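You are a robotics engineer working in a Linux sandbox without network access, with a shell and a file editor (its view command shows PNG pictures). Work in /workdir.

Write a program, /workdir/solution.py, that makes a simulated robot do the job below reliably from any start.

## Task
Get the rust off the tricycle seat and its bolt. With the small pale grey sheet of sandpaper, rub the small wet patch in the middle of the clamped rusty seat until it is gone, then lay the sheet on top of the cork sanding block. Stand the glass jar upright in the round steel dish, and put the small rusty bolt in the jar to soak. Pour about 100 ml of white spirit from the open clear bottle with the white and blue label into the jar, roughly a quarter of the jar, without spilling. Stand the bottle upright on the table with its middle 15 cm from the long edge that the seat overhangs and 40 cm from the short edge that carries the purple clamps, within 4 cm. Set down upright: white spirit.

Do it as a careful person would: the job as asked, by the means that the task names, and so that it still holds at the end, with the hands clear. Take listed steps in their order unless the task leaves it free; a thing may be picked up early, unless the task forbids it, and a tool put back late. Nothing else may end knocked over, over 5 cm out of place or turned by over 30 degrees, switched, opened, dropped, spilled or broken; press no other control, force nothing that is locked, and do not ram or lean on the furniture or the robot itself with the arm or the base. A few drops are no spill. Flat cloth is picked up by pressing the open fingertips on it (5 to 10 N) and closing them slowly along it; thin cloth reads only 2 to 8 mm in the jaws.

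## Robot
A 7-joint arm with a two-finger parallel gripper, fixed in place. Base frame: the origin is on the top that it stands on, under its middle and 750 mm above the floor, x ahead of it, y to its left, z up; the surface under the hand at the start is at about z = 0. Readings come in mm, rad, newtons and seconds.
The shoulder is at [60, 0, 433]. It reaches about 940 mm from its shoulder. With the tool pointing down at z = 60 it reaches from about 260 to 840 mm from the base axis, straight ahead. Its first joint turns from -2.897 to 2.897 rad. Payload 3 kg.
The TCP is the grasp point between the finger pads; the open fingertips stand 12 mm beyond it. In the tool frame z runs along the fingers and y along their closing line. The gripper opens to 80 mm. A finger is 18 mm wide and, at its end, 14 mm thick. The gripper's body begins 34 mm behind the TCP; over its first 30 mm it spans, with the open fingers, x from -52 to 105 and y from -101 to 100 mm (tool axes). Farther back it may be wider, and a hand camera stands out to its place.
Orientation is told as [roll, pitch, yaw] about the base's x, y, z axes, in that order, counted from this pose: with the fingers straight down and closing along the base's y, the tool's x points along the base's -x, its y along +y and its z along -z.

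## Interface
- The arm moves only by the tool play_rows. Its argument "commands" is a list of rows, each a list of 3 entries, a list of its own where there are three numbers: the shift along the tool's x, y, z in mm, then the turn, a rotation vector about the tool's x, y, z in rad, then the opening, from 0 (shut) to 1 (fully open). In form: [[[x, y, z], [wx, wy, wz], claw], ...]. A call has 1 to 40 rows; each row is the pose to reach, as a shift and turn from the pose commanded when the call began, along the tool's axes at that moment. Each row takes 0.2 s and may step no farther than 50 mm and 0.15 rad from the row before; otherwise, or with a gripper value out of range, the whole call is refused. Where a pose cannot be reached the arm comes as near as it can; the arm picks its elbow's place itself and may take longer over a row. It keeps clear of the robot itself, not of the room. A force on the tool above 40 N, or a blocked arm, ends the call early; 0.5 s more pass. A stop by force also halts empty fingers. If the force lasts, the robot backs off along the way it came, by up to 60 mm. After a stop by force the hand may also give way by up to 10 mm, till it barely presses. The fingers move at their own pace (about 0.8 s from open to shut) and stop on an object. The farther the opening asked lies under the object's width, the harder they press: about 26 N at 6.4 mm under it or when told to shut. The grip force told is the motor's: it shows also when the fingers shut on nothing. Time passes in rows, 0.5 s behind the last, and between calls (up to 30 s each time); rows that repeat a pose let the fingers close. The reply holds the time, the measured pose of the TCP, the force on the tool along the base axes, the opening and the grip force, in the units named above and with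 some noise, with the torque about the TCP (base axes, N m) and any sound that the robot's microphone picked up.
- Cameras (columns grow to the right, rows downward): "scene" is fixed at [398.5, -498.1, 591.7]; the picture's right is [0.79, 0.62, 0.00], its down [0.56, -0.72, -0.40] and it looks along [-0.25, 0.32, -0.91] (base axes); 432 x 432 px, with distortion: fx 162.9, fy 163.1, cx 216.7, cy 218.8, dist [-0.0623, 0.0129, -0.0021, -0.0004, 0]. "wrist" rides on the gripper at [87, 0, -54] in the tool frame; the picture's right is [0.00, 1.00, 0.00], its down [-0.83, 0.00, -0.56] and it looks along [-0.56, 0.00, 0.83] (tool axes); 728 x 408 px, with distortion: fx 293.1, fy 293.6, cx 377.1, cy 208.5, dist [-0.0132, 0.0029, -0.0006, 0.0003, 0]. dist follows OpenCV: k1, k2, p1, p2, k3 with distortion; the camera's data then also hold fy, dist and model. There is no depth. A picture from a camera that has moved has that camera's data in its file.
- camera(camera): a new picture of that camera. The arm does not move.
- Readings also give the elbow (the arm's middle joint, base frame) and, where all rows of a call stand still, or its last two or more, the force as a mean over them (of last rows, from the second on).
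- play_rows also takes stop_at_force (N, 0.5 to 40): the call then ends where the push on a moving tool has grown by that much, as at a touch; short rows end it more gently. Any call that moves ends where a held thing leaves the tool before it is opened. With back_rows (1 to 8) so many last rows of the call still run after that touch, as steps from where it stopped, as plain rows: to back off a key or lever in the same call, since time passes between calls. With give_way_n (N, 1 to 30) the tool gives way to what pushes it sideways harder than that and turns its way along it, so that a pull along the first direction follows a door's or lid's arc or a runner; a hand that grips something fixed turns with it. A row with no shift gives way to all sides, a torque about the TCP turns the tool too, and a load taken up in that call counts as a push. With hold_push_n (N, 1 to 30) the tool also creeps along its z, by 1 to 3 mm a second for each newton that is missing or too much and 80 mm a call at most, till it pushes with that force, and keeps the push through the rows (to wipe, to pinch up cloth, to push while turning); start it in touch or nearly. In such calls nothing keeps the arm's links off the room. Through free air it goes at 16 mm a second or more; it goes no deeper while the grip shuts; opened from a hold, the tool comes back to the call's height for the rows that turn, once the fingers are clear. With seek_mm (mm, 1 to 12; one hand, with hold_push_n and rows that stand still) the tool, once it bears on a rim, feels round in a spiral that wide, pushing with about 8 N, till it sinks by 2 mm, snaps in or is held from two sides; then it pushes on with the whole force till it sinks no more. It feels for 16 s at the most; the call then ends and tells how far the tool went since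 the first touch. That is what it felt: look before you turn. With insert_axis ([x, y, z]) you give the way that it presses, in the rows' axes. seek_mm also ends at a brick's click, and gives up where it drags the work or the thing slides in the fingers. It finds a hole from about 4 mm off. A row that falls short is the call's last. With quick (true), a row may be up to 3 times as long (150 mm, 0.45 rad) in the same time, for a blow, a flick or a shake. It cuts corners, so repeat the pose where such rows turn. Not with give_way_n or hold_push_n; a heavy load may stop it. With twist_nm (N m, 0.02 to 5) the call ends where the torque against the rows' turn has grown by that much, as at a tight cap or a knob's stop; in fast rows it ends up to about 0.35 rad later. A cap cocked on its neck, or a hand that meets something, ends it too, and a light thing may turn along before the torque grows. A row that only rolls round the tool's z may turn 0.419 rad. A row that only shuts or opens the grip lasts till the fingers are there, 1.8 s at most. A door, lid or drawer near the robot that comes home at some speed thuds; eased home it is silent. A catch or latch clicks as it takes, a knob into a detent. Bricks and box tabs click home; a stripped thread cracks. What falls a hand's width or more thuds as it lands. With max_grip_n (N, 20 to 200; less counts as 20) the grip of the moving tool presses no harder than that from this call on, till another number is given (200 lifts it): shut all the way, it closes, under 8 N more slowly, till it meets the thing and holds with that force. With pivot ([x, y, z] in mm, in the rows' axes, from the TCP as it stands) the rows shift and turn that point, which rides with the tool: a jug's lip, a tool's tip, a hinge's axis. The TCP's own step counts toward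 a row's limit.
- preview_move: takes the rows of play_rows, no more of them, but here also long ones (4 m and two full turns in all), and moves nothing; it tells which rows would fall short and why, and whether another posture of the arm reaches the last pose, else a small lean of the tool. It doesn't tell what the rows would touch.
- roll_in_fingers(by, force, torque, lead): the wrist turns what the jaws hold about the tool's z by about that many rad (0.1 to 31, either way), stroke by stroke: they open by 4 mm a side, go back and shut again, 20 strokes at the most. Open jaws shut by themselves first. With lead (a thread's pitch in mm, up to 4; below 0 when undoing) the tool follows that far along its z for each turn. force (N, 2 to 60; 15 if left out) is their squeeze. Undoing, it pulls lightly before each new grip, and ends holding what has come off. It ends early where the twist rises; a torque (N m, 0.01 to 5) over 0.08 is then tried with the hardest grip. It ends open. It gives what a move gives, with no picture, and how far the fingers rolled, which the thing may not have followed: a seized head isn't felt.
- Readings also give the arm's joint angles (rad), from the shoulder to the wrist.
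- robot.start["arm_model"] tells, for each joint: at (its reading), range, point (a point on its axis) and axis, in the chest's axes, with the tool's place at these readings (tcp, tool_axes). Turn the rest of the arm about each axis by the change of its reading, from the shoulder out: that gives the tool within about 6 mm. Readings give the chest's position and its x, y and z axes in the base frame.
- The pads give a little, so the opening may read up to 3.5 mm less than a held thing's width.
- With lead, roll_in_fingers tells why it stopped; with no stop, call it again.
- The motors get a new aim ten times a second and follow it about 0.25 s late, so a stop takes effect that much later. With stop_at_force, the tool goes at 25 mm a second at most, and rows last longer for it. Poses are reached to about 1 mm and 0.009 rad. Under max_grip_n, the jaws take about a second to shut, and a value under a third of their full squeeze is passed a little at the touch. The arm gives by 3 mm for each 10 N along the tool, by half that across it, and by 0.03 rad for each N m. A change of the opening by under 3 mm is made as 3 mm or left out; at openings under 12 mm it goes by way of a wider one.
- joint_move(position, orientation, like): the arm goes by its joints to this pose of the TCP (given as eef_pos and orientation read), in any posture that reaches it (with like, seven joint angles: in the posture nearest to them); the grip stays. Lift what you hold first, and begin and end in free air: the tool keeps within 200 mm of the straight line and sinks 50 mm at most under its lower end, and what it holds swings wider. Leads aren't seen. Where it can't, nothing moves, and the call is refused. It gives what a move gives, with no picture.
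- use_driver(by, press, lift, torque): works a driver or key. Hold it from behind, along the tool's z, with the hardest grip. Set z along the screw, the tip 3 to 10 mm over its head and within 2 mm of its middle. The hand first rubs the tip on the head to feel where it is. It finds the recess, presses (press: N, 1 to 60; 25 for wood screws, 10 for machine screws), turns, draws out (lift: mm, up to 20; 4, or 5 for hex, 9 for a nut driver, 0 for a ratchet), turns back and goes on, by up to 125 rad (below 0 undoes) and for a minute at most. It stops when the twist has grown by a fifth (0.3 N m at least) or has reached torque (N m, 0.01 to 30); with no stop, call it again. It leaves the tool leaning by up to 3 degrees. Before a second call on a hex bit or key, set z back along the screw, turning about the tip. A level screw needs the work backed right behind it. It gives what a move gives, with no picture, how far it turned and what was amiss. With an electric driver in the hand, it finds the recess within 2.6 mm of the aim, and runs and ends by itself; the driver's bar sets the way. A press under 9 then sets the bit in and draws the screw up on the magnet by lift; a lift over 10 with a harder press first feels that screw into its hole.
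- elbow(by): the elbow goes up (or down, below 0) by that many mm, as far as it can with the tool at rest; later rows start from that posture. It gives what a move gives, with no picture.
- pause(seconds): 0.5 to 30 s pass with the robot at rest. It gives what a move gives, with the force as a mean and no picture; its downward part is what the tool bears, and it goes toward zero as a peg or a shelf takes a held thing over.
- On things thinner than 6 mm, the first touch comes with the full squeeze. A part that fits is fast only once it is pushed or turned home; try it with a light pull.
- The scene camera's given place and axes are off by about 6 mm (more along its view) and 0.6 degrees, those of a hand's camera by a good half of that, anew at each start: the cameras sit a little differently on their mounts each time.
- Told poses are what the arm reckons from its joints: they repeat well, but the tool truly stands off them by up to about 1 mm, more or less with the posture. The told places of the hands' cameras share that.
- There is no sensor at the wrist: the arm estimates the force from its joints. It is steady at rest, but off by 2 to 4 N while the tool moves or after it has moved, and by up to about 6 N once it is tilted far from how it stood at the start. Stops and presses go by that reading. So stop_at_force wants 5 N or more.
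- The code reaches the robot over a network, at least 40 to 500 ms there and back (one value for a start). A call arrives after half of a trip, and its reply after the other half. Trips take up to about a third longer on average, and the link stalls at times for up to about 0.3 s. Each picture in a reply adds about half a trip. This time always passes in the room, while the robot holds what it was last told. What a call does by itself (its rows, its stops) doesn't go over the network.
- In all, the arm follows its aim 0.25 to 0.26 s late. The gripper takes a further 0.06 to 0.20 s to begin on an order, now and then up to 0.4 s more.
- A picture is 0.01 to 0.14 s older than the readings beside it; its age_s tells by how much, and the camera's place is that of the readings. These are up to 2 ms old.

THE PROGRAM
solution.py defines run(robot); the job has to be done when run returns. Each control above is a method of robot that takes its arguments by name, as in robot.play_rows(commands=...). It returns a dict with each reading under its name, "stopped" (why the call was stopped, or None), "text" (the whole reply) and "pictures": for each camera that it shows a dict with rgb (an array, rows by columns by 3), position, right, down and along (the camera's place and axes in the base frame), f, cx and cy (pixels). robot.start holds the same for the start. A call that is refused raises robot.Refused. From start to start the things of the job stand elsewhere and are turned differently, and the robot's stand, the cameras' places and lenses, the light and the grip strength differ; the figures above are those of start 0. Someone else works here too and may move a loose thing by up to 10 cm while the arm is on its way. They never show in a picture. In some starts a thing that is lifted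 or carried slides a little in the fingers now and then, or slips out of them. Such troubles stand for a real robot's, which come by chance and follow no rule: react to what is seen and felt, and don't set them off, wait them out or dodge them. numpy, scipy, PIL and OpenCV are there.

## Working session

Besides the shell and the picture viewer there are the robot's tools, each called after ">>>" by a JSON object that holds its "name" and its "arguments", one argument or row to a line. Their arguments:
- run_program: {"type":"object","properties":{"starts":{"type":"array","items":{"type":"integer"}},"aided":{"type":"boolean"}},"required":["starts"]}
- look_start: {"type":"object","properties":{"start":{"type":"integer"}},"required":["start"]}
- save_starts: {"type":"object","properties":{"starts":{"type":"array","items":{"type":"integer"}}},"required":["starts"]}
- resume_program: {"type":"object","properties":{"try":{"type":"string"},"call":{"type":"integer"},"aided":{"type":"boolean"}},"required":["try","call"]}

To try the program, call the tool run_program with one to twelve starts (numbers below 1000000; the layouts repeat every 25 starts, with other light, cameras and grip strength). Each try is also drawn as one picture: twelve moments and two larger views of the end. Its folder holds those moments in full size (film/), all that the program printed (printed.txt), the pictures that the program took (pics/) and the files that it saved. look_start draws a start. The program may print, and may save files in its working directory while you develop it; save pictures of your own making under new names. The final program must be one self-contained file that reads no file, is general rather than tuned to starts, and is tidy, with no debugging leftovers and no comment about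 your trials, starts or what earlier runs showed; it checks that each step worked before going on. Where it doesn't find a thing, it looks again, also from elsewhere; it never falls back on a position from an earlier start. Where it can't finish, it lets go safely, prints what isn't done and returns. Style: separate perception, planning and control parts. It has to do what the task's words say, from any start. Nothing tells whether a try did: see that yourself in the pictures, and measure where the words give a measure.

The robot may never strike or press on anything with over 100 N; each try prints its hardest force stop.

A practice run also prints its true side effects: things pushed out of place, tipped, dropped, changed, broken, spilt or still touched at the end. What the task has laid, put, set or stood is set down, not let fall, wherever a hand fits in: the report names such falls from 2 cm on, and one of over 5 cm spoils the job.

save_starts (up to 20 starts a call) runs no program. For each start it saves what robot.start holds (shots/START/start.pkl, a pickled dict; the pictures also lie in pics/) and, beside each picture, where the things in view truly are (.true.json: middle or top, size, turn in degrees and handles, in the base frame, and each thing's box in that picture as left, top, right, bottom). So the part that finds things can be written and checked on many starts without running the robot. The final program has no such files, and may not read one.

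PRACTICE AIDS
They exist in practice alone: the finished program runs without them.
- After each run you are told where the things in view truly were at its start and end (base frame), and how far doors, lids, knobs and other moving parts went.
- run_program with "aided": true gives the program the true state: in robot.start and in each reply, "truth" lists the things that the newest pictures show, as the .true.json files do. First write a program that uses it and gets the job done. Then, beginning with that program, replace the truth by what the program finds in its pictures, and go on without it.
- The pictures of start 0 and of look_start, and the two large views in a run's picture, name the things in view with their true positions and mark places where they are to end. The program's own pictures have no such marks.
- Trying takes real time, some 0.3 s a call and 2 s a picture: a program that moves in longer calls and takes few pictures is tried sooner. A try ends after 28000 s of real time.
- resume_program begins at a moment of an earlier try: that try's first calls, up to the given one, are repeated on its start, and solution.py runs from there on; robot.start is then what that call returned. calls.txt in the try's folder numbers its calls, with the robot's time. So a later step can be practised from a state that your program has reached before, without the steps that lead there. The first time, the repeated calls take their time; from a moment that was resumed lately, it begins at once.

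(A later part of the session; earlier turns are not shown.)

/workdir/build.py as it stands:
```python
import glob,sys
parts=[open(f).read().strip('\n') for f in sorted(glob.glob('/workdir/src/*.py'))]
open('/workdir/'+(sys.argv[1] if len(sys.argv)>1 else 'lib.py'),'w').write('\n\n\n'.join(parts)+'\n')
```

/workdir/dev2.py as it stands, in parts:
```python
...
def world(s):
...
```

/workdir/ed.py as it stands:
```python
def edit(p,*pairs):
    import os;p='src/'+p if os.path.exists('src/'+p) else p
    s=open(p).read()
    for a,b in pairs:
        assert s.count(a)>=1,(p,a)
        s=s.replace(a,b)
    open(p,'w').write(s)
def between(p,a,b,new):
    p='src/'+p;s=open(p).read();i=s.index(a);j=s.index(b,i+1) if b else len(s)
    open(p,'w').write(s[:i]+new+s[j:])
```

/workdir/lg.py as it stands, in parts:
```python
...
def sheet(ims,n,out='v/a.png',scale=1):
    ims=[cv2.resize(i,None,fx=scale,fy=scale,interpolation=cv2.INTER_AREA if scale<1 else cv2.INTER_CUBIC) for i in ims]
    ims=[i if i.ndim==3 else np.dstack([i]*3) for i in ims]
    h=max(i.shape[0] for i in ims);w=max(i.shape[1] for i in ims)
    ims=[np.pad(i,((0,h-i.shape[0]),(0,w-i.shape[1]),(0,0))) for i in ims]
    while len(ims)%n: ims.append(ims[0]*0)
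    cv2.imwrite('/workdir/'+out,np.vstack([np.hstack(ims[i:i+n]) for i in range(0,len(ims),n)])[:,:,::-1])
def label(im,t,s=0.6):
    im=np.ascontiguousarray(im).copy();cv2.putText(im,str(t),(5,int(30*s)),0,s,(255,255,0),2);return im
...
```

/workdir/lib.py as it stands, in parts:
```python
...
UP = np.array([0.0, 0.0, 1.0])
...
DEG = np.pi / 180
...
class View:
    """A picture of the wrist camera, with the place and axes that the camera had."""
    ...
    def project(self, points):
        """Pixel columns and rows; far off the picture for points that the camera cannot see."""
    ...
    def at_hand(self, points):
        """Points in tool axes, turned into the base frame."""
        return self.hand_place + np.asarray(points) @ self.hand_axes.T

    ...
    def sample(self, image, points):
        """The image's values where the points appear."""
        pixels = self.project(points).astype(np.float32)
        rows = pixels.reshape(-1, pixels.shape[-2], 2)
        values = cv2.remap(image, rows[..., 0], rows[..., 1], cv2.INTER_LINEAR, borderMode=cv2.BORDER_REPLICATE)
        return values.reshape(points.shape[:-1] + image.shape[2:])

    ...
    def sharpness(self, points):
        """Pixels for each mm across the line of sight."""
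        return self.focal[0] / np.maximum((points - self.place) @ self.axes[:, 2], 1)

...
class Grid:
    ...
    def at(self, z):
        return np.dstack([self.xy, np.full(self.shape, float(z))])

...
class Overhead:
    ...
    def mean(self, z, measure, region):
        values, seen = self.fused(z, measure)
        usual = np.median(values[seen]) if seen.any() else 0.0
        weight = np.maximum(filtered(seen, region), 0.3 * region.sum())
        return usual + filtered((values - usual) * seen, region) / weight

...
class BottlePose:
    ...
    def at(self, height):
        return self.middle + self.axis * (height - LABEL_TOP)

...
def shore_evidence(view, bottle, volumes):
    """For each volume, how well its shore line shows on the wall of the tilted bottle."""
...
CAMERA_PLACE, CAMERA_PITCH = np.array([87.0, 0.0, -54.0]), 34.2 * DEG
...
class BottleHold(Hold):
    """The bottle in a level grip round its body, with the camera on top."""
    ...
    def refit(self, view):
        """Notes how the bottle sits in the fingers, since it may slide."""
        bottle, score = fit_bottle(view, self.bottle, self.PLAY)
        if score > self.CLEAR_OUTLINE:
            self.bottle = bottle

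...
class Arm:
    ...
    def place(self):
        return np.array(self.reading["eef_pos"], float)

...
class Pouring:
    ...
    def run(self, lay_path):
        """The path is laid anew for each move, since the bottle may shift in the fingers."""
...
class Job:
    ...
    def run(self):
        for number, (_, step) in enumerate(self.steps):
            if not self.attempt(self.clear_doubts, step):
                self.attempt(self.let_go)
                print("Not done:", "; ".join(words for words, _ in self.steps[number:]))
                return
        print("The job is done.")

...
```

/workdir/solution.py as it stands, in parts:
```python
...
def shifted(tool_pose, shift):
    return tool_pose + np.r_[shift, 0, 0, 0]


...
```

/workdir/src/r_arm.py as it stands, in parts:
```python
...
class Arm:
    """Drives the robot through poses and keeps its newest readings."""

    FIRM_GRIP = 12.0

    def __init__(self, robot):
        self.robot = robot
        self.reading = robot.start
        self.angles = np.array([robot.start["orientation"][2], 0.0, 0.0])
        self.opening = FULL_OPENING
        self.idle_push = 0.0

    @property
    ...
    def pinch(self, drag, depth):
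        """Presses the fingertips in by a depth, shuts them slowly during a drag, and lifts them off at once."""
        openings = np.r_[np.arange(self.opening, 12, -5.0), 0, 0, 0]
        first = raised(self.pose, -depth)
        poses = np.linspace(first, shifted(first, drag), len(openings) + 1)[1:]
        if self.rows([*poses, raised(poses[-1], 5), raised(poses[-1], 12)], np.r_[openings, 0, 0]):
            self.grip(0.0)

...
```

>>> {"name": "run_program", "arguments": {
  "starts": [402,405,407,409,415]
}}

```text
start 402: the program ran to its end; ended at 569 s after 191 calls; force stops 0; side effects: none; picture: runs/068_start402/film.png
truly, at the start (base frame, mm): sandpaper middle [380.0, 470.0, 1.0], its own corners [[352.0, 507.0, 0.0], [371.0, 425.0, 0.0], [408.0, 433.0, 0.0], [389.0, 515.0, 0.0]], 100% lying open; sanding block middle [504.0, 465.0, 15.0], turned -16.0 degrees; glass jar middle [148.0, 621.0, 50.0], turned 83.0 degrees; steel parts dish middle [132.0, 373.0, 21.0], turned -69.0 degrees; rusty bolt middle [263.0, 314.0, 15.0], turned -103.0 degrees; white spirit bottle middle [472.0, 312.0, 122.0], turned 32.0 degrees; cordless drill gear slider middle [330.0, 92.0, 238.0], slid to 0.0 (shut 0.0, open 14.0); cordless drill middle [330.0, 82.0, 146.0], turned -90.0 degrees; lamp head middle [515.0, 109.0, 218.0], turned to 0.0 degrees (shut -30.0, open 30.0); lamp button middle [516.0, 126.0, 145.0], slid to -0.0 (shut 0.0, open 4.0); work lamp middle [515.0, 102.0, 142.0], turned 88.0 degrees; battery pack middle [330.0, 110.0, 28.0], turned -90.0 degrees; cordless drill wire brush middle [330.0, -63.0, 202.0], turned to 0.0 degrees (shut 0.0, open 360.0); battery pack middle [515.0, 102.0, 28.0], turned 88.0 degrees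; grey primer can cap middle [588.0, -5.0, 186.0], turned -80.0 degrees
truly, at the end (base frame, mm): sandpaper middle [509.0, 466.0, 34.0], its own corners [[543.0, 487.0, 30.0], [473.0, 485.0, 32.0], [472.0, 447.0, 30.0], [547.0, 449.0, 31.0]], 96% lying open; sanding block middle [504.0, 465.0, 15.0], turned -16.0 degrees; glass jar middle [128.0, 377.0, 64.0], turned 83.0 degrees; steel parts dish middle [132.0, 373.0, 21.0], turned -69.0 degrees; white spirit bottle middle [498.0, 348.0, 122.0], turned 116.0 degrees; lamp head middle [515.0, 109.0, 218.0], turned to 0.0 degrees (shut -30.0, open 30.0); lamp button middle [516.0, 126.0, 145.0], slid to -0.0 (shut 0.0, open 4.0); work lamp middle [515.0, 102.0, 142.0], turned 88.0 degrees; battery pack middle [330.0, 110.0, 28.0], turned -90.0 degrees; battery pack middle [515.0, 102.0, 28.0], turned 88.0 degrees; grey primer can cap middle [588.0, -5.0, 186.0], turned -80.0 degrees
truly, parts that move: cordless drill gear slider slides from 0 (shut) to 14 (open) mm: 0 at the start, 0 to 0 on the way, 0 at the end; lamp head turns from -30 (shut) to 30 (open) degrees: 0 at the start, 0 to 0 on the way, 0 at the end; lamp button slides from 0 (shut) to 4 (open) mm: -0 at the start, -0 to -0 on the way, -0 at the end; cordless drill wire brush turns from 0 (shut) to 360 (open) degrees: 0 at the start, 0 to 0 on the way, 0 at the end; cordless drill reversing slider slides from 0 (shut) to 6 (open) mm: 0 at the start, 0 to 0 on the way, 0 at the end; side clamp release lever turns from 0 (shut) to 12 (open) degrees: -0 at the start, -0 to -0 on the way, -0 at the end; side clamp jaw slides from 0 (shut) to 195 (open) mm: 45.6 at the start, 45.6 to 45.6 on the way, 45.6 at the end; corner clamp release lever turns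 from 0 (shut) to 12 (open) degrees: -0 at the start, -0 to -0 on the way, -0 at the end
The job is done.

start 405: the program ran to its end; ended at 560 s after 189 calls; force stops 0; side effects: none; picture: runs/068_start405/film.png
truly, at the start (base frame, mm): sandpaper middle [389.0, -148.0, 1.0], its own corners [[395.0, -103.0, 0.0], [351.0, -174.0, 0.0], [383.0, -194.0, 0.0], [427.0, -123.0, 0.0]], 100% lying open; sanding block middle [486.0, -213.0, 15.0], turned 119.0 degrees; glass jar middle [512.0, 16.0, 50.0], turned 83.0 degrees; steel parts dish middle [182.0, -170.0, 21.0], turned 55.0 degrees; white spirit bottle middle [386.0, -315.0, 122.0], turned 126.0 degrees; work table top [78.0, -460.0, 0.0], turned -135.0 degrees; lamp head middle [229.0, -500.0, 218.0], turned to 0.0 degrees (shut -30.0, open 30.0); cordless drill gear slider middle [86.0, -380.0, 238.0], slid to 0.0 (shut 0.0, open 14.0); cordless drill middle [80.0, -387.0, 146.0], turned -135.0 degrees; work lamp middle [224.0, -504.0, 142.0], turned 43.0 degrees
truly, at the end (base frame, mm): sandpaper middle [482.0, -215.0, 34.0], its own corners [[457.0, -179.0, 33.0], [469.0, -256.0, 35.0], [507.0, -250.0, 36.0], [495.0, -175.0, 34.0]], 100% lying open; sanding block middle [486.0, -213.0, 15.0], turned 119.0 degrees; glass jar middle [190.0, -184.0, 64.0], turned 89.0 degrees; steel parts dish middle [182.0, -170.0, 21.0], turned 55.0 degrees; white spirit bottle middle [390.0, -319.0, 122.0], turned 61.0 degrees; work table top [78.0, -460.0, 0.0], turned -135.0 degrees; lamp head middle [229.0, -500.0, 218.0], turned to 0.0 degrees (shut -30.0, open 30.0); lamp button middle [242.0, -487.0, 145.0], slid to -0.0 (shut 0.0, open 4.0); work lamp middle [224.0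, -504.0, 142.0], turned 43.0 degrees; tricycle seat middle [668.0, -173.0, 8.0], turned -135.0 degrees; cordless drill gear slider middle [86.0, -380.0, 238.0], slid to 0.0 (shut 0.0, open 14.0); cordless drill reversing slider middle [95.0, -376.0, 158.0], slid to 0.0 (shut 0.0, open 6.0); cordless drill middle [80.0, -387.0, 146.0], turned -135.0 degrees; battery pack middle [224.0, -504.0, 28.0], turned 43.0 degrees; grey primer can cap middle [200.0, -631.0, 186.0], turned -125.0 degrees
truly, parts that move: lamp head turns from -30 (shut) to 30 (open) degrees: 0 at the start, 0 to 0 on the way, 0 at the end; cordless drill gear slider slides from 0 (shut) to 14 (open) mm: 0 at the start, 0 to 0 on the way, 0 at the end; lamp button slides from 0 (shut) to 4 (open) mm: -0 at the start, -0 to -0 on the way, -0 at the end; cordless drill reversing slider slides from 0 (shut) to 6 (open) mm: 0 at the start, 0 to 0 on the way, 0 at the end; cordless drill wire brush turns from 0 (shut) to 360 (open) degrees: 0 at the start, 0 to 0 on the way, 0 at the end; side clamp release lever turns from 0 (shut) to 12 (open) degrees: -0 at the start, -0 to -0 on the way, -0 at the end; corner clamp release lever turns from 0 (shut) to 12 (open) degrees: -0 at the start, -0 to -0 on the way, -0 at the end; side clamp jaw slides from 0 (shut) to 195 (open) mm: 45.6 at the start, 45.6 to 45.6 on the way, 45.6 at the end
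The job is done.

start 407: the program ran to its end; ended at 547 s after 189 calls; force stops 0; side effects: none; picture: runs/068_start407/film.png
truly, at the start (base frame, mm): sandpaper middle [361.0, 177.0, 1.0], its own corners [[315.0, 183.0, 0.0], [386.0, 139.0, 0.0], [406.0, 171.0, 0.0], [335.0, 215.0, 0.0]], 100% lying open; sanding block middle [619.0, 237.0, 15.0], turned 46.0 degrees; glass jar middle [180.0, 319.0, 50.0], turned -161.0 degrees; steel parts dish middle [298.0, -68.0, 21.0], turned -33.0 degrees; white spirit bottle middle [573.0, 106.0, 122.0], turned -45.0 degrees; work table top [672.0, -134.0, 0.0], turned -45.0 degrees; tricycle seat middle [385.0, 455.0, 8.0], turned -45.0 degrees; lamp head middle [712.0, 17.0, 218.0], turned to 0.0 degrees (shut -30.0, open 30.0)
truly, at the end (base frame, mm): sanding block middle [619.0, 237.0, 15.0], turned 46.0 degrees; glass jar middle [311.0, -75.0, 64.0], turned 164.0 degrees; steel parts dish middle [298.0, -68.0, 21.0], turned -33.0 degrees; white spirit bottle middle [523.0, 172.0, 122.0], turned -90.0 degrees; work table top [672.0, -134.0, 0.0], turned -45.0 degrees; lamp head middle [712.0, 17.0, 218.0], turned to 0.0 degrees (shut -30.0, open 30.0); lamp button middle [700.0, 30.0, 145.0], slid to -0.0 (shut 0.0, open 4.0); work lamp middle [716.0, 12.0, 142.0], turned 133.0 degrees; cordless drill gear slider middle [593.0, -126.0, 238.0], slid to 0.0 (shut 0.0, open 14.0); tricycle seat middle [385.0, 455.0, 8.0], turned -45.0 degrees; cordless drill reversing slider middle [588.0, -117.0, 158.0], slid to 0.0 (shut 0.0, open 6.0); cordless drill middle [599.0, -132.0, 146.0], turned -45.0 degrees; battery pack middle [716.0, 12.0, 28.0], turned 133.0 degrees; grey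 primer can cap middle [844.0, -12.0, 186.0], turned -35.0 degrees; battery pack middle [580.0, -113.0, 28.0], turned -45.0 degrees
truly, parts that move: lamp head turns from -30 (shut) to 30 (open) degrees: 0 at the start, 0 to 0 on the way, 0 at the end; cordless drill gear slider slides from 0 (shut) to 14 (open) mm: 0 at the start, 0 to 0 on the way, 0 at the end; cordless drill reversing slider slides from 0 (shut) to 6 (open) mm: 0 at the start, 0 to 0 on the way, 0 at the end; cordless drill wire brush turns from 0 (shut) to 360 (open) degrees: 0 at the start, 0 to 0 on the way, 0 at the end; lamp button slides from 0 (shut) to 4 (open) mm: -0 at the start, -0 to -0 on the way, -0 at the end; side clamp release lever turns from 0 (shut) to 12 (open) degrees: -0 at the start, -0 to -0 on the way, -0 at the end; corner clamp release lever turns from 0 (shut) to 12 (open) degrees: -0 at the start, -0 to -0 on the way, -0 at the end; side clamp jaw slides from 0 (shut) to 195 (open) mm: 45.6 at the start, 45.6 to 45.6 on the way, 45.6 at the end
The job is done.

start 409: the program ran to its end; ended at 510 s after 179 calls; force stops 0; side effects: none; picture: runs/068_start409/film.png
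truly, at the start (base frame, mm): sandpaper middle [424.0, -113.0, 1.0], its own corners [[430.0, -67.0, 0.0], [386.0, -139.0, 0.0], [418.0, -159.0, 0.0], [463.0, -87.0, 0.0]], 100% lying open; sanding block middle [508.0, -163.0, 15.0], turned -53.0 degrees; glass jar middle [395.0, 211.0, 50.0], turned -145.0 degrees; steel parts dish middle [245.0, -136.0, 21.0], turned -131.0 degrees; rusty bolt middle [389.0, -55.0, 15.0], turned 60.0 degrees; white spirit bottle middle [339.0, -306.0, 122.0], turned 149.0 degrees; lamp head middle [264.0, -464.0, 218.0], turned to 0.0 degrees (shut -30.0, open 30.0); lamp button middle [278.0, -452.0, 145.0], slid to -0.0 (shut 0.0, open 4.0); cordless drill middle [115.0, -352.0, 146.0], turned -135.0 degrees; work lamp middle [260.0, -469.0, 142.0], turned 43.0 degrees; grey primer can cap middle [236.0, -596.0, 186.0], turned -125.0 degrees; battery pack middle [260.0, -469.0, 28.0], turned 43.0 degrees; battery pack middle [134.0, -332.0, 28.0], turned -135.0 degrees; grey primer spray can middle [236.0, -596.0, 90.0], turned -125.0 degrees
truly, at the end (base frame, mm): sandpaper middle [507.0, -165.0, 34.0], its own corners [[469.0, -145.0, 34.0], [515.0, -207.0, 35.0], [545.0, -184.0, 35.0], [500.0, -123.0, 34.0]], 100% lying open; sanding block middle [508.0, -163.0, 15.0], turned -53.0 degrees; glass jar middle [263.0, -142.0, 64.0], turned -171.0 degrees; steel parts dish middle [245.0, -136.0, 21.0], turned -131.0 degrees; white spirit bottle middle [428.0, -280.0, 122.0], turned 149.0 degrees; work table top [113.0, -424.0, 0.0], turned -135.0 degrees; lamp head middle [264.0, -464.0, 218.0], turned to 0.0 degrees (shut -30.0, open 30.0); lamp button middle [278.0, -452.0, 145.0], slid to -0.0 (shut 0.0, open 4.0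); work lamp middle [260.0, -469.0, 142.0], turned 43.0 degrees; tricycle seat middle [703.0, -137.0, 8.0], turned -135.0 degrees; cordless drill gear slider middle [122.0, -345.0, 238.0], slid to 0.0 (shut 0.0, open 14.0); cordless drill reversing slider middle [130.0, -341.0, 158.0], slid to 0.0 (shut 0.0, open 6.0); cordless drill middle [115.0, -352.0, 146.0], turned -135.0 degrees; battery pack middle [260.0, -469.0, 28.0], turned 43.0 degrees; grey primer can cap middle [236.0, -596.0, 186.0], turned -125.0 degrees
truly, parts that move: lamp head turns from -30 (shut) to 30 (open) degrees: 0 at the start, 0 to 0 on the way, 0 at the end; lamp button slides from 0 (shut) to 4 (open) mm: -0 at the start, -0 to -0 on the way, -0 at the end; cordless drill gear slider slides from 0 (shut) to 14 (open) mm: 0 at the start, 0 to 0 on the way, 0 at the end; cordless drill reversing slider slides from 0 (shut) to 6 (open) mm: 0 at the start, 0 to 0 on the way, 0 at the end; cordless drill wire brush turns from 0 (shut) to 360 (open) degrees: 0 at the start, 0 to 0 on the way, 0 at the end; cordless drill trigger slides from 0 (shut) to 9 (open) mm: -0 at the start, -0 to -0 on the way, -0 at the end; side clamp release lever turns from 0 (shut) to 12 (open) degrees: -0 at the start, -0 to -0 on the way, -0 at the end; corner clamp release lever turns from 0 (shut) to 12 (open) degrees: -0 at the start, -0 to -0 on the way, -0 at the end
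The job is done.

start 415: the program ran to its end; ended at 655 s after 207 calls; force stops 0; side effects: none; picture: runs/068_start415/film.png
truly, at the start (base frame, mm): sandpaper middle [380.0, 370.0, 1.0], its own corners [[352.0, 407.0, 0.0], [371.0, 325.0, 0.0], [408.0, 333.0, 0.0], [389.0, 415.0, 0.0]], 100% lying open; sanding block middle [500.0, 373.0, 15.0], turned -31.0 degrees; glass jar middle [153.0, 281.0, 50.0], turned 100.0 degrees; steel parts dish middle [319.0, 196.0, 21.0], turned -79.0 degrees; rusty bolt middle [298.0, 395.0, 15.0], turned -125.0 degrees; white spirit bottle middle [540.0, 224.0, 122.0], turned -142.0 degrees; work table top [380.0, -70.0, 0.0], turned -90.0 degrees; cordless drill gear slider middle [330.0, -8.0, 238.0], slid to 0.0 (shut 0.0, open 14.0); cordless drill reversing slider middle [333.0, 1.0, 158.0], slid to 0.0 (shut 0.0, open 6.0); cordless drill middle [330.0, -18.0, 146.0], turned -90.0 degrees; lamp head middle [515.0, 9.0, 218.0], turned to 0.0 degrees (shut -30.0, open 30.0)
truly, at the end (base frame, mm): sanding block middle [501.0, 373.0, 15.0], turned -31.0 degrees; glass jar middle [319.0, 199.0, 64.0], turned 64.0 degrees; steel parts dish middle [319.0, 196.0, 21.0], turned -79.0 degrees; white spirit bottle middle [497.0, 256.0, 122.0], turned -174.0 degrees; work table top [380.0, -70.0, 0.0], turned -90.0 degrees; lamp head middle [515.0, 9.0, 218.0], turned to 0.0 degrees (shut -30.0, open 30.0); lamp button middle [516.0, 26.0, 145.0], slid to -0.0 (shut 0.0, open 4.0); cordless drill gear slider middle [330.0, -8.0, 238.0], slid to 0.0 (shut 0.0, open 14.0); work lamp middle [515.0, 2.0, 142.0], turned 88.0 degrees; cordless drill reversing slider middle [333.0, 1.0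, 158.0], slid to 0.0 (shut 0.0, open 6.0); tricycle seat middle [594.0, 550.0, 8.0], turned -90.0 degrees; cordless drill middle [330.0, -18.0, 146.0], turned -90.0 degrees; battery pack middle [515.0, 2.0, 28.0], turned 88.0 degrees; battery pack middle [330.0, 10.0, 28.0], turned -90.0 degrees; side bar clamp middle [467.0, 645.0, -112.0], turned -77.0 degrees
truly, parts that move: cordless drill gear slider slides from 0 (shut) to 14 (open) mm: 0 at the start, 0 to 0 on the way, 0 at the end; cordless drill reversing slider slides from 0 (shut) to 6 (open) mm: 0 at the start, 0 to 0 on the way, 0 at the end; lamp head turns from -30 (shut) to 30 (open) degrees: 0 at the start, 0 to 0 on the way, 0 at the end; lamp button slides from 0 (shut) to 4 (open) mm: -0 at the start, -0 to -0 on the way, -0 at the end; cordless drill wire brush turns from 0 (shut) to 360 (open) degrees: 0 at the start, 0 to 0 on the way, 0 at the end; side clamp release lever turns from 0 (shut) to 12 (open) degrees: -0 at the start, -0 to -0 on the way, -0 at the end; corner clamp release lever turns from 0 (shut) to 12 (open) degrees: -0 at the start, -0 to -0 on the way, -0 at the end; side clamp jaw slides from 0 (shut) to 195 (open) mm: 45.6 at the start, 45.6 to 45.6 on the way, 45.6 at the end
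Trouble: a move was stopped: stopped in row 3: the held thing left the tool; the commanded pose is now the measured one
The job is done.
```

```bash
cd /workdir; ls runs/068_start415 ; ls runs/068_start415/pics | tail -8; cat runs/068_start415/pics/$(ls runs/068_start415/pics | tail -2 | head -1) | head -c 900; python -c "
from PIL import Image;print(Image.open('runs/068_start415/film.png').size)"; cat lg.py; grep -n "def world" -A14 dev2.py
```

```text
calls.txt
film
film.png
pics
printed.txt
solution.py
225_wrist.json
225_wrist.png
229_wrist.json
229_wrist.png
232_wrist.json
232_wrist.png
240_wrist.json
240_wrist.png
{"position": [467.8, 376.5, 372.5], "right": [-0.9664, -0.2573, -0.0032], "down": [-0.1456, 0.557, -0.8176], "along": [0.2121, -0.7896, -0.5758], "f": 293.1, "cx": 377.1, "cy": 208.5, "fy": 293.6, "dist": [-0.0132, 0.0029, -0.0006, 0.0003, 0], "model": "radial", "age_s": 0.108}(1280, 1000)
import pickle,sys,cv2,numpy as np,glob
def log(r): return pickle.load(open(glob.glob(f'/workdir/runs/{r}')[0]+'/log.pkl','rb'))
def sheet(ims,n,out='v/a.png',scale=1):
    ims=[cv2.resize(i,None,fx=scale,fy=scale,interpolation=cv2.INTER_AREA if scale<1 else cv2.INTER_CUBIC) for i in ims]
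    ims=[i if i.ndim==3 else np.dstack([i]*3) for i in ims]
    h=max(i.shape[0] for i in ims);w=max(i.shape[1] for i in ims)
    ims=[np.pad(i,((0,h-i.shape[0]),(0,w-i.shape[1]),(0,0))) for i in ims]
    while len(ims)%n: ims.append(ims[0]*0)
    cv2.imwrite('/workdir/'+out,np.vstack([np.hstack(ims[i:i+n]) for i in range(0,len(ims),n)])[:,:,::-1])
def label(im,t,s=0.6):
    im=np.ascontiguousarray(im).copy();cv2.putText(im,str(t),(5,int(30*s)),0,s,(255,255,0),2);return im
if __name__=='__main__':
    n,scale,tags=int(sys.argv[1]),float(sys.argv[2]),sys.argv[3].split(',')
    sheet([label(c['rgb'],f"{r[-7:]} {k} {c['tag']}") for r in sys.argv[4:] for k,c in enumerate(log(r)) if c['tag'] in tags],n,scale=scale)
5:def world(s):
6-    cwd=os.getcwd();os.chdir('/workdir')
7-    import tab2;th=tab2.truth(s%25);o,R,yaw,a=tab2.frame(th);os.chdir(cwd)
8-    yaw*=DEG;B=Rotation.from_rotvec(UP*yaw).as_matrix();o=at_height(o,0)
9-    W=lambda *p:o+B@np.array(p,float)
10-    g=lambda n:at_height(th[n]['centre'],0)
11-    things=dict(jar=Solid(g('glass jar'),43,100),dish=Solid(g('steel parts dish'),75,42,wall=5),bottle=Solid(g('white spirit bottle'),38,243),
12-      block=Solid(g('sanding block'),0,30,(55,31),th['sanding block']['yaw']*DEG))
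13-    if 'rusty bolt' in th: things['bolt']=Solid(g('rusty bolt'),6,29)
14-    fixed=[Solid(W(-617,265,0),90,16),Solid(W(-720,90,0),0,58,(40,15),yaw),Solid(W(-720,250,0),0,58,(40,15),yaw),Solid(W(-25,-50,0),0,240,(100,45),yaw),Solid(W(-40,135,0),0,265,(100,45),yaw),Solid(W(100,100,0),0,250,(100,200),yaw)]
15-    return W,yaw,things,fixed
16-def say(a,tag=''):
17-    r=a.reading
18-    extra={k:v for k,v in r.items() if k not in ('stopped','text','clock','eef_pos','orientation','force','moment','gripper_width','grip_force','joint angles','elbow',"joints allow a turn about the tool's z of",'chest position','chest axes','truth','pictures','arm_model')}
19-    print(tag,'t',r['clock'],r['eef_pos'],'F',r['force'],'M',r['moment'],'w',r['gripper_width'],r['grip_force'],(r['stopped'] or '')[:60],{k:v for k,v in extra.items() if not k.startswith('stop')} or '')
```

View /workdir/runs/068_start415/film.png

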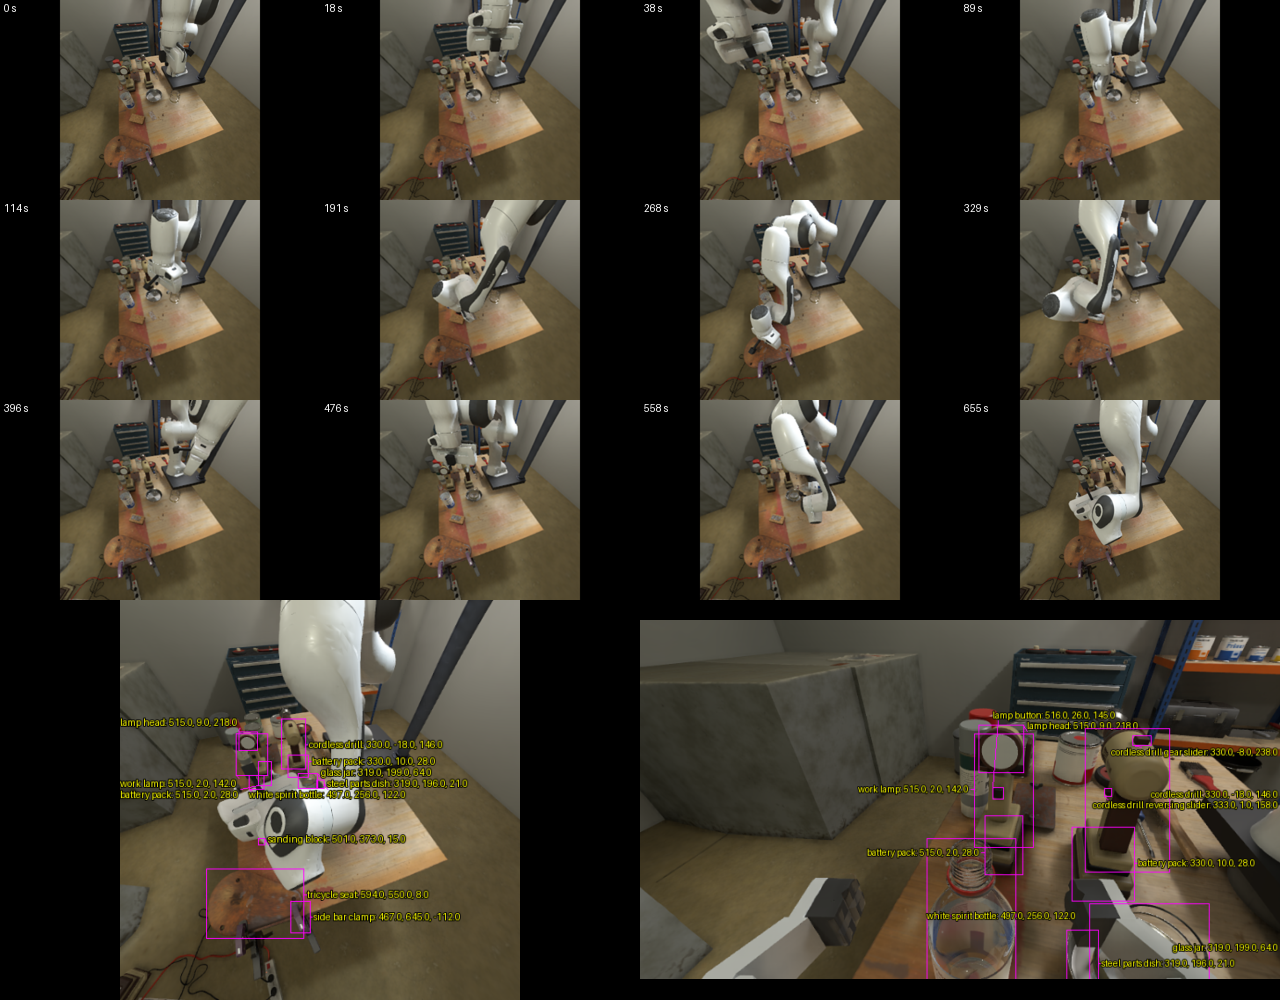

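```bash
cd /workdir && export OMP_NUM_THREADS=1 OPENBLAS_NUM_THREADS=1 && cat > ver.py <<'E'
"""ver.py RUNPREFIX... : verify unaided runs from their pics: volumes; montage seat before/after, sheet on block, jar before pour, last view"""
import sys,glob,json
from lib import *
from lg import sheet,label
from dev2 import world
from multiprocessing import Pool
CAM=np.array([[0,1,0],[-0.827,0,-0.562],[-0.562,0,0.827]]).T
def load(f):
    c=json.load(open(f));c['rgb']=cv2.imread(f[:-4]+'png')[:,:,::-1]
    A=Rotation.from_matrix(np.array([c[k] for k in('right','down','along')]).T@CAM.T).as_matrix()
    return View(c,np.array(c['position'])-A@CAMERA_PLACE,A,70)
def crop(v,p,half,t):
    x,y=v.project(np.array([p]))[0];s=int(half*v.sharpness(np.array(p)))
    return label(cv2.resize(cv2.getRectSubPix(v.rgb.astype(np.uint8),(2*s,2*s),(x,y)),(200,200),interpolation=cv2.INTER_CUBIC),t,0.4)
def one(run):
    S=int(run.split('start')[-1]);W,yaw,th,_=world(S);V=[load(f) for f in sorted(glob.glob(run+'/pics/*wrist.json'))];ims=[]
    P=W(-619,239,17);off=lambda v,p:np.abs((v.project(np.array([p]))[0]-[364,204])/[364,204]).max()
    seat=[k for k,v in enumerate(V) if np.linalg.norm(v.place-P)<215 and off(v,P)<0.7 and v.place[2]<150]
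    for k in (seat[0],seat[-1]):
        g=np.array([[W(-619+x,239+y,17) for x in np.arange(-70,70,.7)] for y in np.arange(70,-70,-.7)])
        ims.append(label(V[k].sample(V[k].rgb,g).clip(0,255).astype(np.uint8),f'{S} seat {k}',0.4))
    B=th['block'].place+UP*30;k=[k for k,v in enumerate(V) if k>seat[-1] and np.linalg.norm(v.place-B)<260 and off(v,B)<0.9]
    k=[j for j in k if j-1 in k or j==k[0]];k=max(j for j in k if j<k[0]+5)
    ims.append(crop(V[k],B,75,f'block {k}'))
    G=[k for k,v in enumerate(V) if abs(v.hand_axes[2,0])<0.3 and abs(v.hand_axes[2,1])>0.5 and k>seat[-1]]
    D=th['dish'].place+UP*50;out=''
    if G:
        ims.append(crop(V[G[0]-1],D,75,f'jar {G[0]-1}'))
        tilt=[np.arccos(V[k].hand_axes[2,0])/DEG for k in G]
        starts=[0]+[i for i in range(2,len(G)) if tilt[i]>tilt[i-1]+2.5 and tilt[i]>89];groups=np.split(G,starts[1:]);hold=BottleHold();vols=np.arange(2.5,250,2.5);res=[]
        for g in (groups[0],groups[-1]):
            ev=[]
            for k in g: hold.refit(V[k]);ev.append(shore_evidence(V[k],hold.bottle,vols))
            ev=np.mean(ev,0);res+=[vols[ev.argmax()],round(ev.max(),1)]
        out=f'{res[0]}({res[1]}) -> {res[2]}({res[3]}) poured {res[0]-res[2]} rounds {len(groups)-1}'
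        ims.append(crop(V[G[-1]],V[G[-1]].at_hand(hold.bottle.at(140)),45,'left'))
    else: ims+=[ims[0]*0]*2
    ims.append(cv2.resize(V[-1].rgb.astype(np.uint8),(357,200),interpolation=cv2.INTER_AREA))
    return f"{S} goal {W(-320,120,0)[:2].round()} {out}",np.hstack(ims)
if __name__=='__main__':
    with Pool(2) as p: R=p.map(one,sorted(sum([glob.glob(f'runs/{a}*') for a in sys.argv[1:]],[])))
    for t,_ in R: print(t)
    sheet([i for _,i in R],1)
E
time python ver.py 068
```

```text
402 goal [500. 350.] 140.0(1.0) -> 37.5(1.0) poured 102.5 rounds 3
405 goal [ 389. -318.] 140.0(1.2) -> 37.5(1.2) poured 102.5 rounds 3
407 goal [531. 177.] 137.5(1.1) -> 35.0(1.2) poured 102.5 rounds 3
409 goal [ 424. -283.] 137.5(1.1) -> 42.5(1.1) poured 95.0 rounds 2
415 goal [500. 250.] 135.0(1.3) -> 35.0(1.2) poured 100.0 rounds 3
real	0m37.188s
user	0m56.779s
sys	0m3.740s
```

View /workdir/v/a.png

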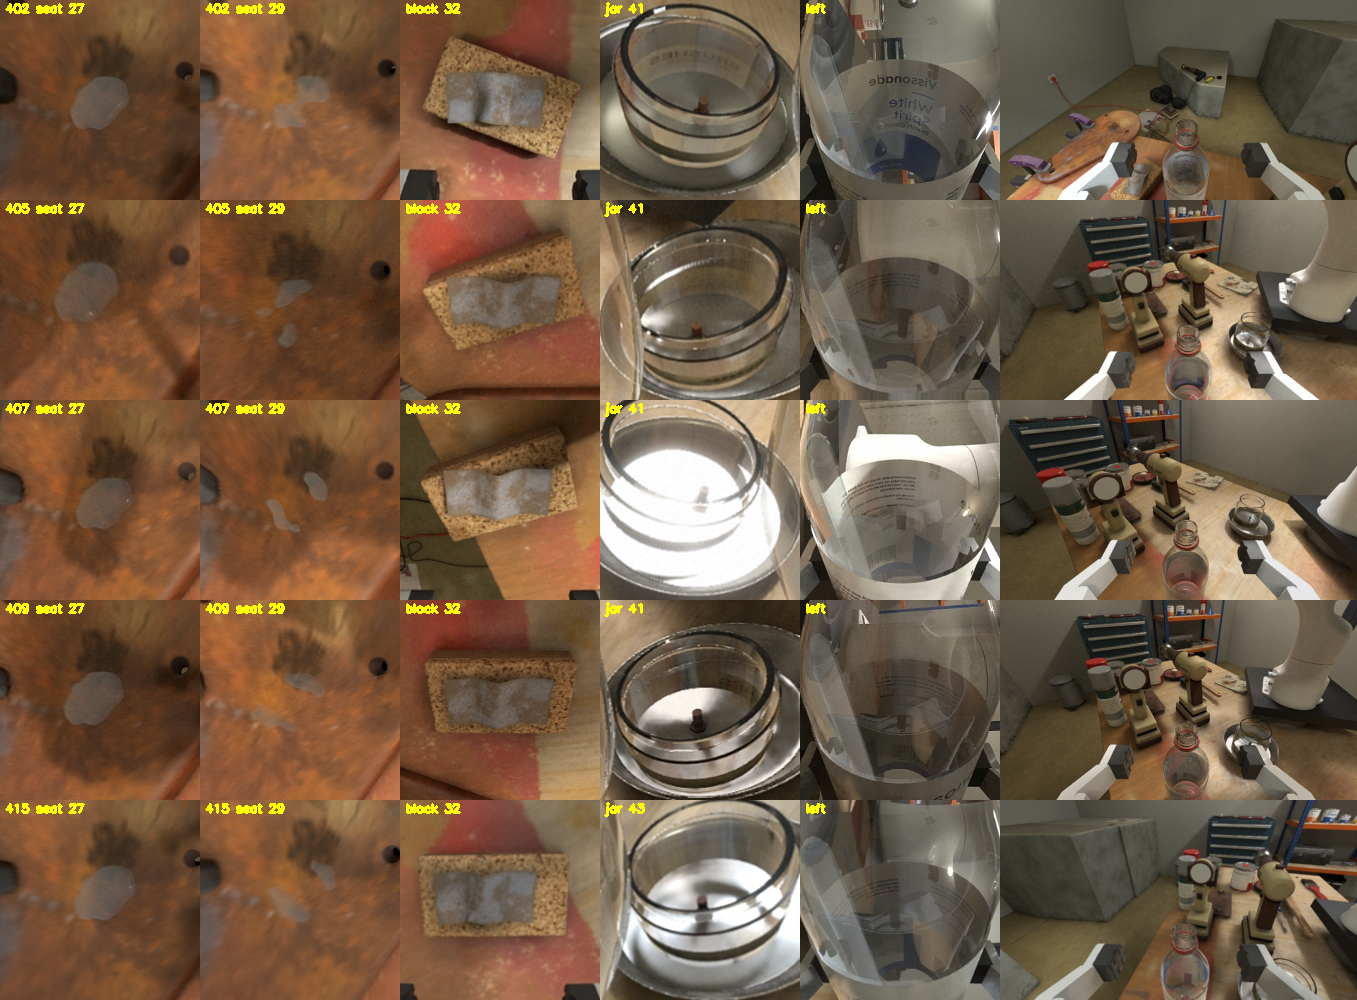

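```bash
cd /workdir; cat pinch4.py; awk '$2>185 && $2<200' runs/065_start303/calls.txt; grep -E "pinch|STOP" runs/065_start*/dev.txt | cut -c1-150
```

```text
"""Aided rig: in which postures does a push on the sheet stay steady?"""
from pinch2 import *
def rig4(robot,leans,count):
  try:
    job=Job(robot);sc=job.scene;arm=job.arm;W,yaw,th,fx=world(S);pl=job.scout.planner;rng=np.random.default_rng(S)
    sc.things=dict(th,sheet=replace(sheet_of(W,yaw),place=W(-440,0,0)))
    sc.seat=Solid(W(-622,240,16),85,16);sc.clutter=U(fx);sc.corner=Corner(W(-720,270,0),heading(yaw),heading(yaw-np.pi/2));sc.middle=W(-440,0,0)
    def truth():
        t=[t for t in robot.camera(camera='wrist')['truth'] if t['name']=='sandpaper']
        if t:
            c=np.array(t[0]['own_corners']);e=np.roll(c,-1,0)-c;L=np.linalg.norm(e,axis=1);k=L.argmax();sc.things['sheet']=replace(sc.things['sheet'],place=at_height(c.mean(0),0),yaw=bearing(e[k]-e[(k+2)%4]))
    arm.grip(50);done=[]
    for n in range(count):
        hold=SheetHold(leans[n%len(leans)]*DEG,0);st=hold.take(sc.things['sheet'],sc.obstacles('sheet'));start=Plan(-1,arm.pose[None],arm.joints)
        plans=pl.by_joints(start,st)+pl.by_rows([start],st)
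        if not plans: continue
        far=lambda p:min([np.abs(p.posture-q)[:6].max()+0.5*(l!=hold.lean) for l,q in done]+[1.0])+0.2*rng.random()+0.1*p.mark
        plan=max(plans,key=far);done.append((hold.lean,plan.posture))
        try:
            if not arm.enter(plan): pl.refused.append(plan.entry);continue
            top,near,g,lifted=plan.route;arm.move(near,step=25);arm.touch(g,8);q=arm.joints;res=[]
            for k in range(3):
                s=hp(arm,[50]*5,6.5);r=arm.reading;res.append('STOP' if s else f"{r['force'][2]:.0f}/{r['mean force'][2]:.0f}")
                if s: break
            note(f"lean {hold.lean/DEG:.0f} out {arm.axes[:,2]@heading(outward(g)):.2f} r {apart(g,[0,0]):.0f}",np.round(q,2).tolist(),*res)
            arm.move(near,top,step=20);truth()
        except Trouble as e:
            note(e)
            with suppress(Trouble): arm.raise_elbow();arm.follow(raised(arm.pose,60),step=15)
  except Exception: note(traceback.format_exc())
64 188.4 s play_rows
65 191.3 s play_rows
66 193.5 s play_rows
67 195.1 s play_rows
68 197.3 s play_rows
runs/065_start303/dev.txt:  STOP stopped in row 4: the force on the tool passed its limit at 40 N (the readings are from after the stop); the commande
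runs/065_start303/dev.txt:  pinch w 3.5 drag 9 q [ 0.8  0.7  0.   2.7  0.1 -0.3 -0.3]
runs/065_start306/dev.txt:  STOP stopped in row 7: the force on the tool passed its limit at 40 N (the readings are from after the stop); the commande
runs/065_start306/dev.txt:  pinch w 2.2 drag 9 q [ 0.5  0.7 -0.   2.7 -0.  -0.3 -0.5]
runs/065_start325/dev.txt:  pinch w 2.2 drag 18 q [-0.6  0.7  0.1  2.7  0.2 -0.3 -0.2]
runs/065_start329/dev.txt:  pinch w 2.2 drag 18 q [ 1.2  0.7 -0.2  2.7 -0.6 -0.3 -2.5]
runs/065_start337/dev.txt:  pinch w 2.2 drag 18 q [ 2.2 -0.9 -2.5  2.6 -2.   0.5 -1.8]
```

```bash
cd /workdir && export OMP_NUM_THREADS=1 OPENBLAS_NUM_THREADS=1 && python - <<'E'
from ed import *
edit('r_arm.py',
('''        """Presses the fingertips in by a depth, shuts them slowly during a drag, and lifts them off at once."""
        openings = np.r_[np.arange(self.opening, 12, -5.0), 0, 0, 0]
''','''        """Presses the fingertips in by a depth, shuts them during a steady drag, and lifts them off at once."""
        count = max(round(np.linalg.norm(drag) / self.DRAG_STEP), 6)
        openings = np.r_[np.linspace(self.opening, 15, count - 3), 0, 0, 0]
'''),
('np.linspace(first, shifted(first, drag), len(openings) + 1)[1:]','np.linspace(first, shifted(first, drag), count + 1)[1:]'),
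('    FIRM_GRIP = 12.0\n','    FIRM_GRIP, DRAG_STEP = 12.0, 1.6\n'))
E
python build.py && python build.py solution.py && python -c "import solution"
```

```text
(no output)
```

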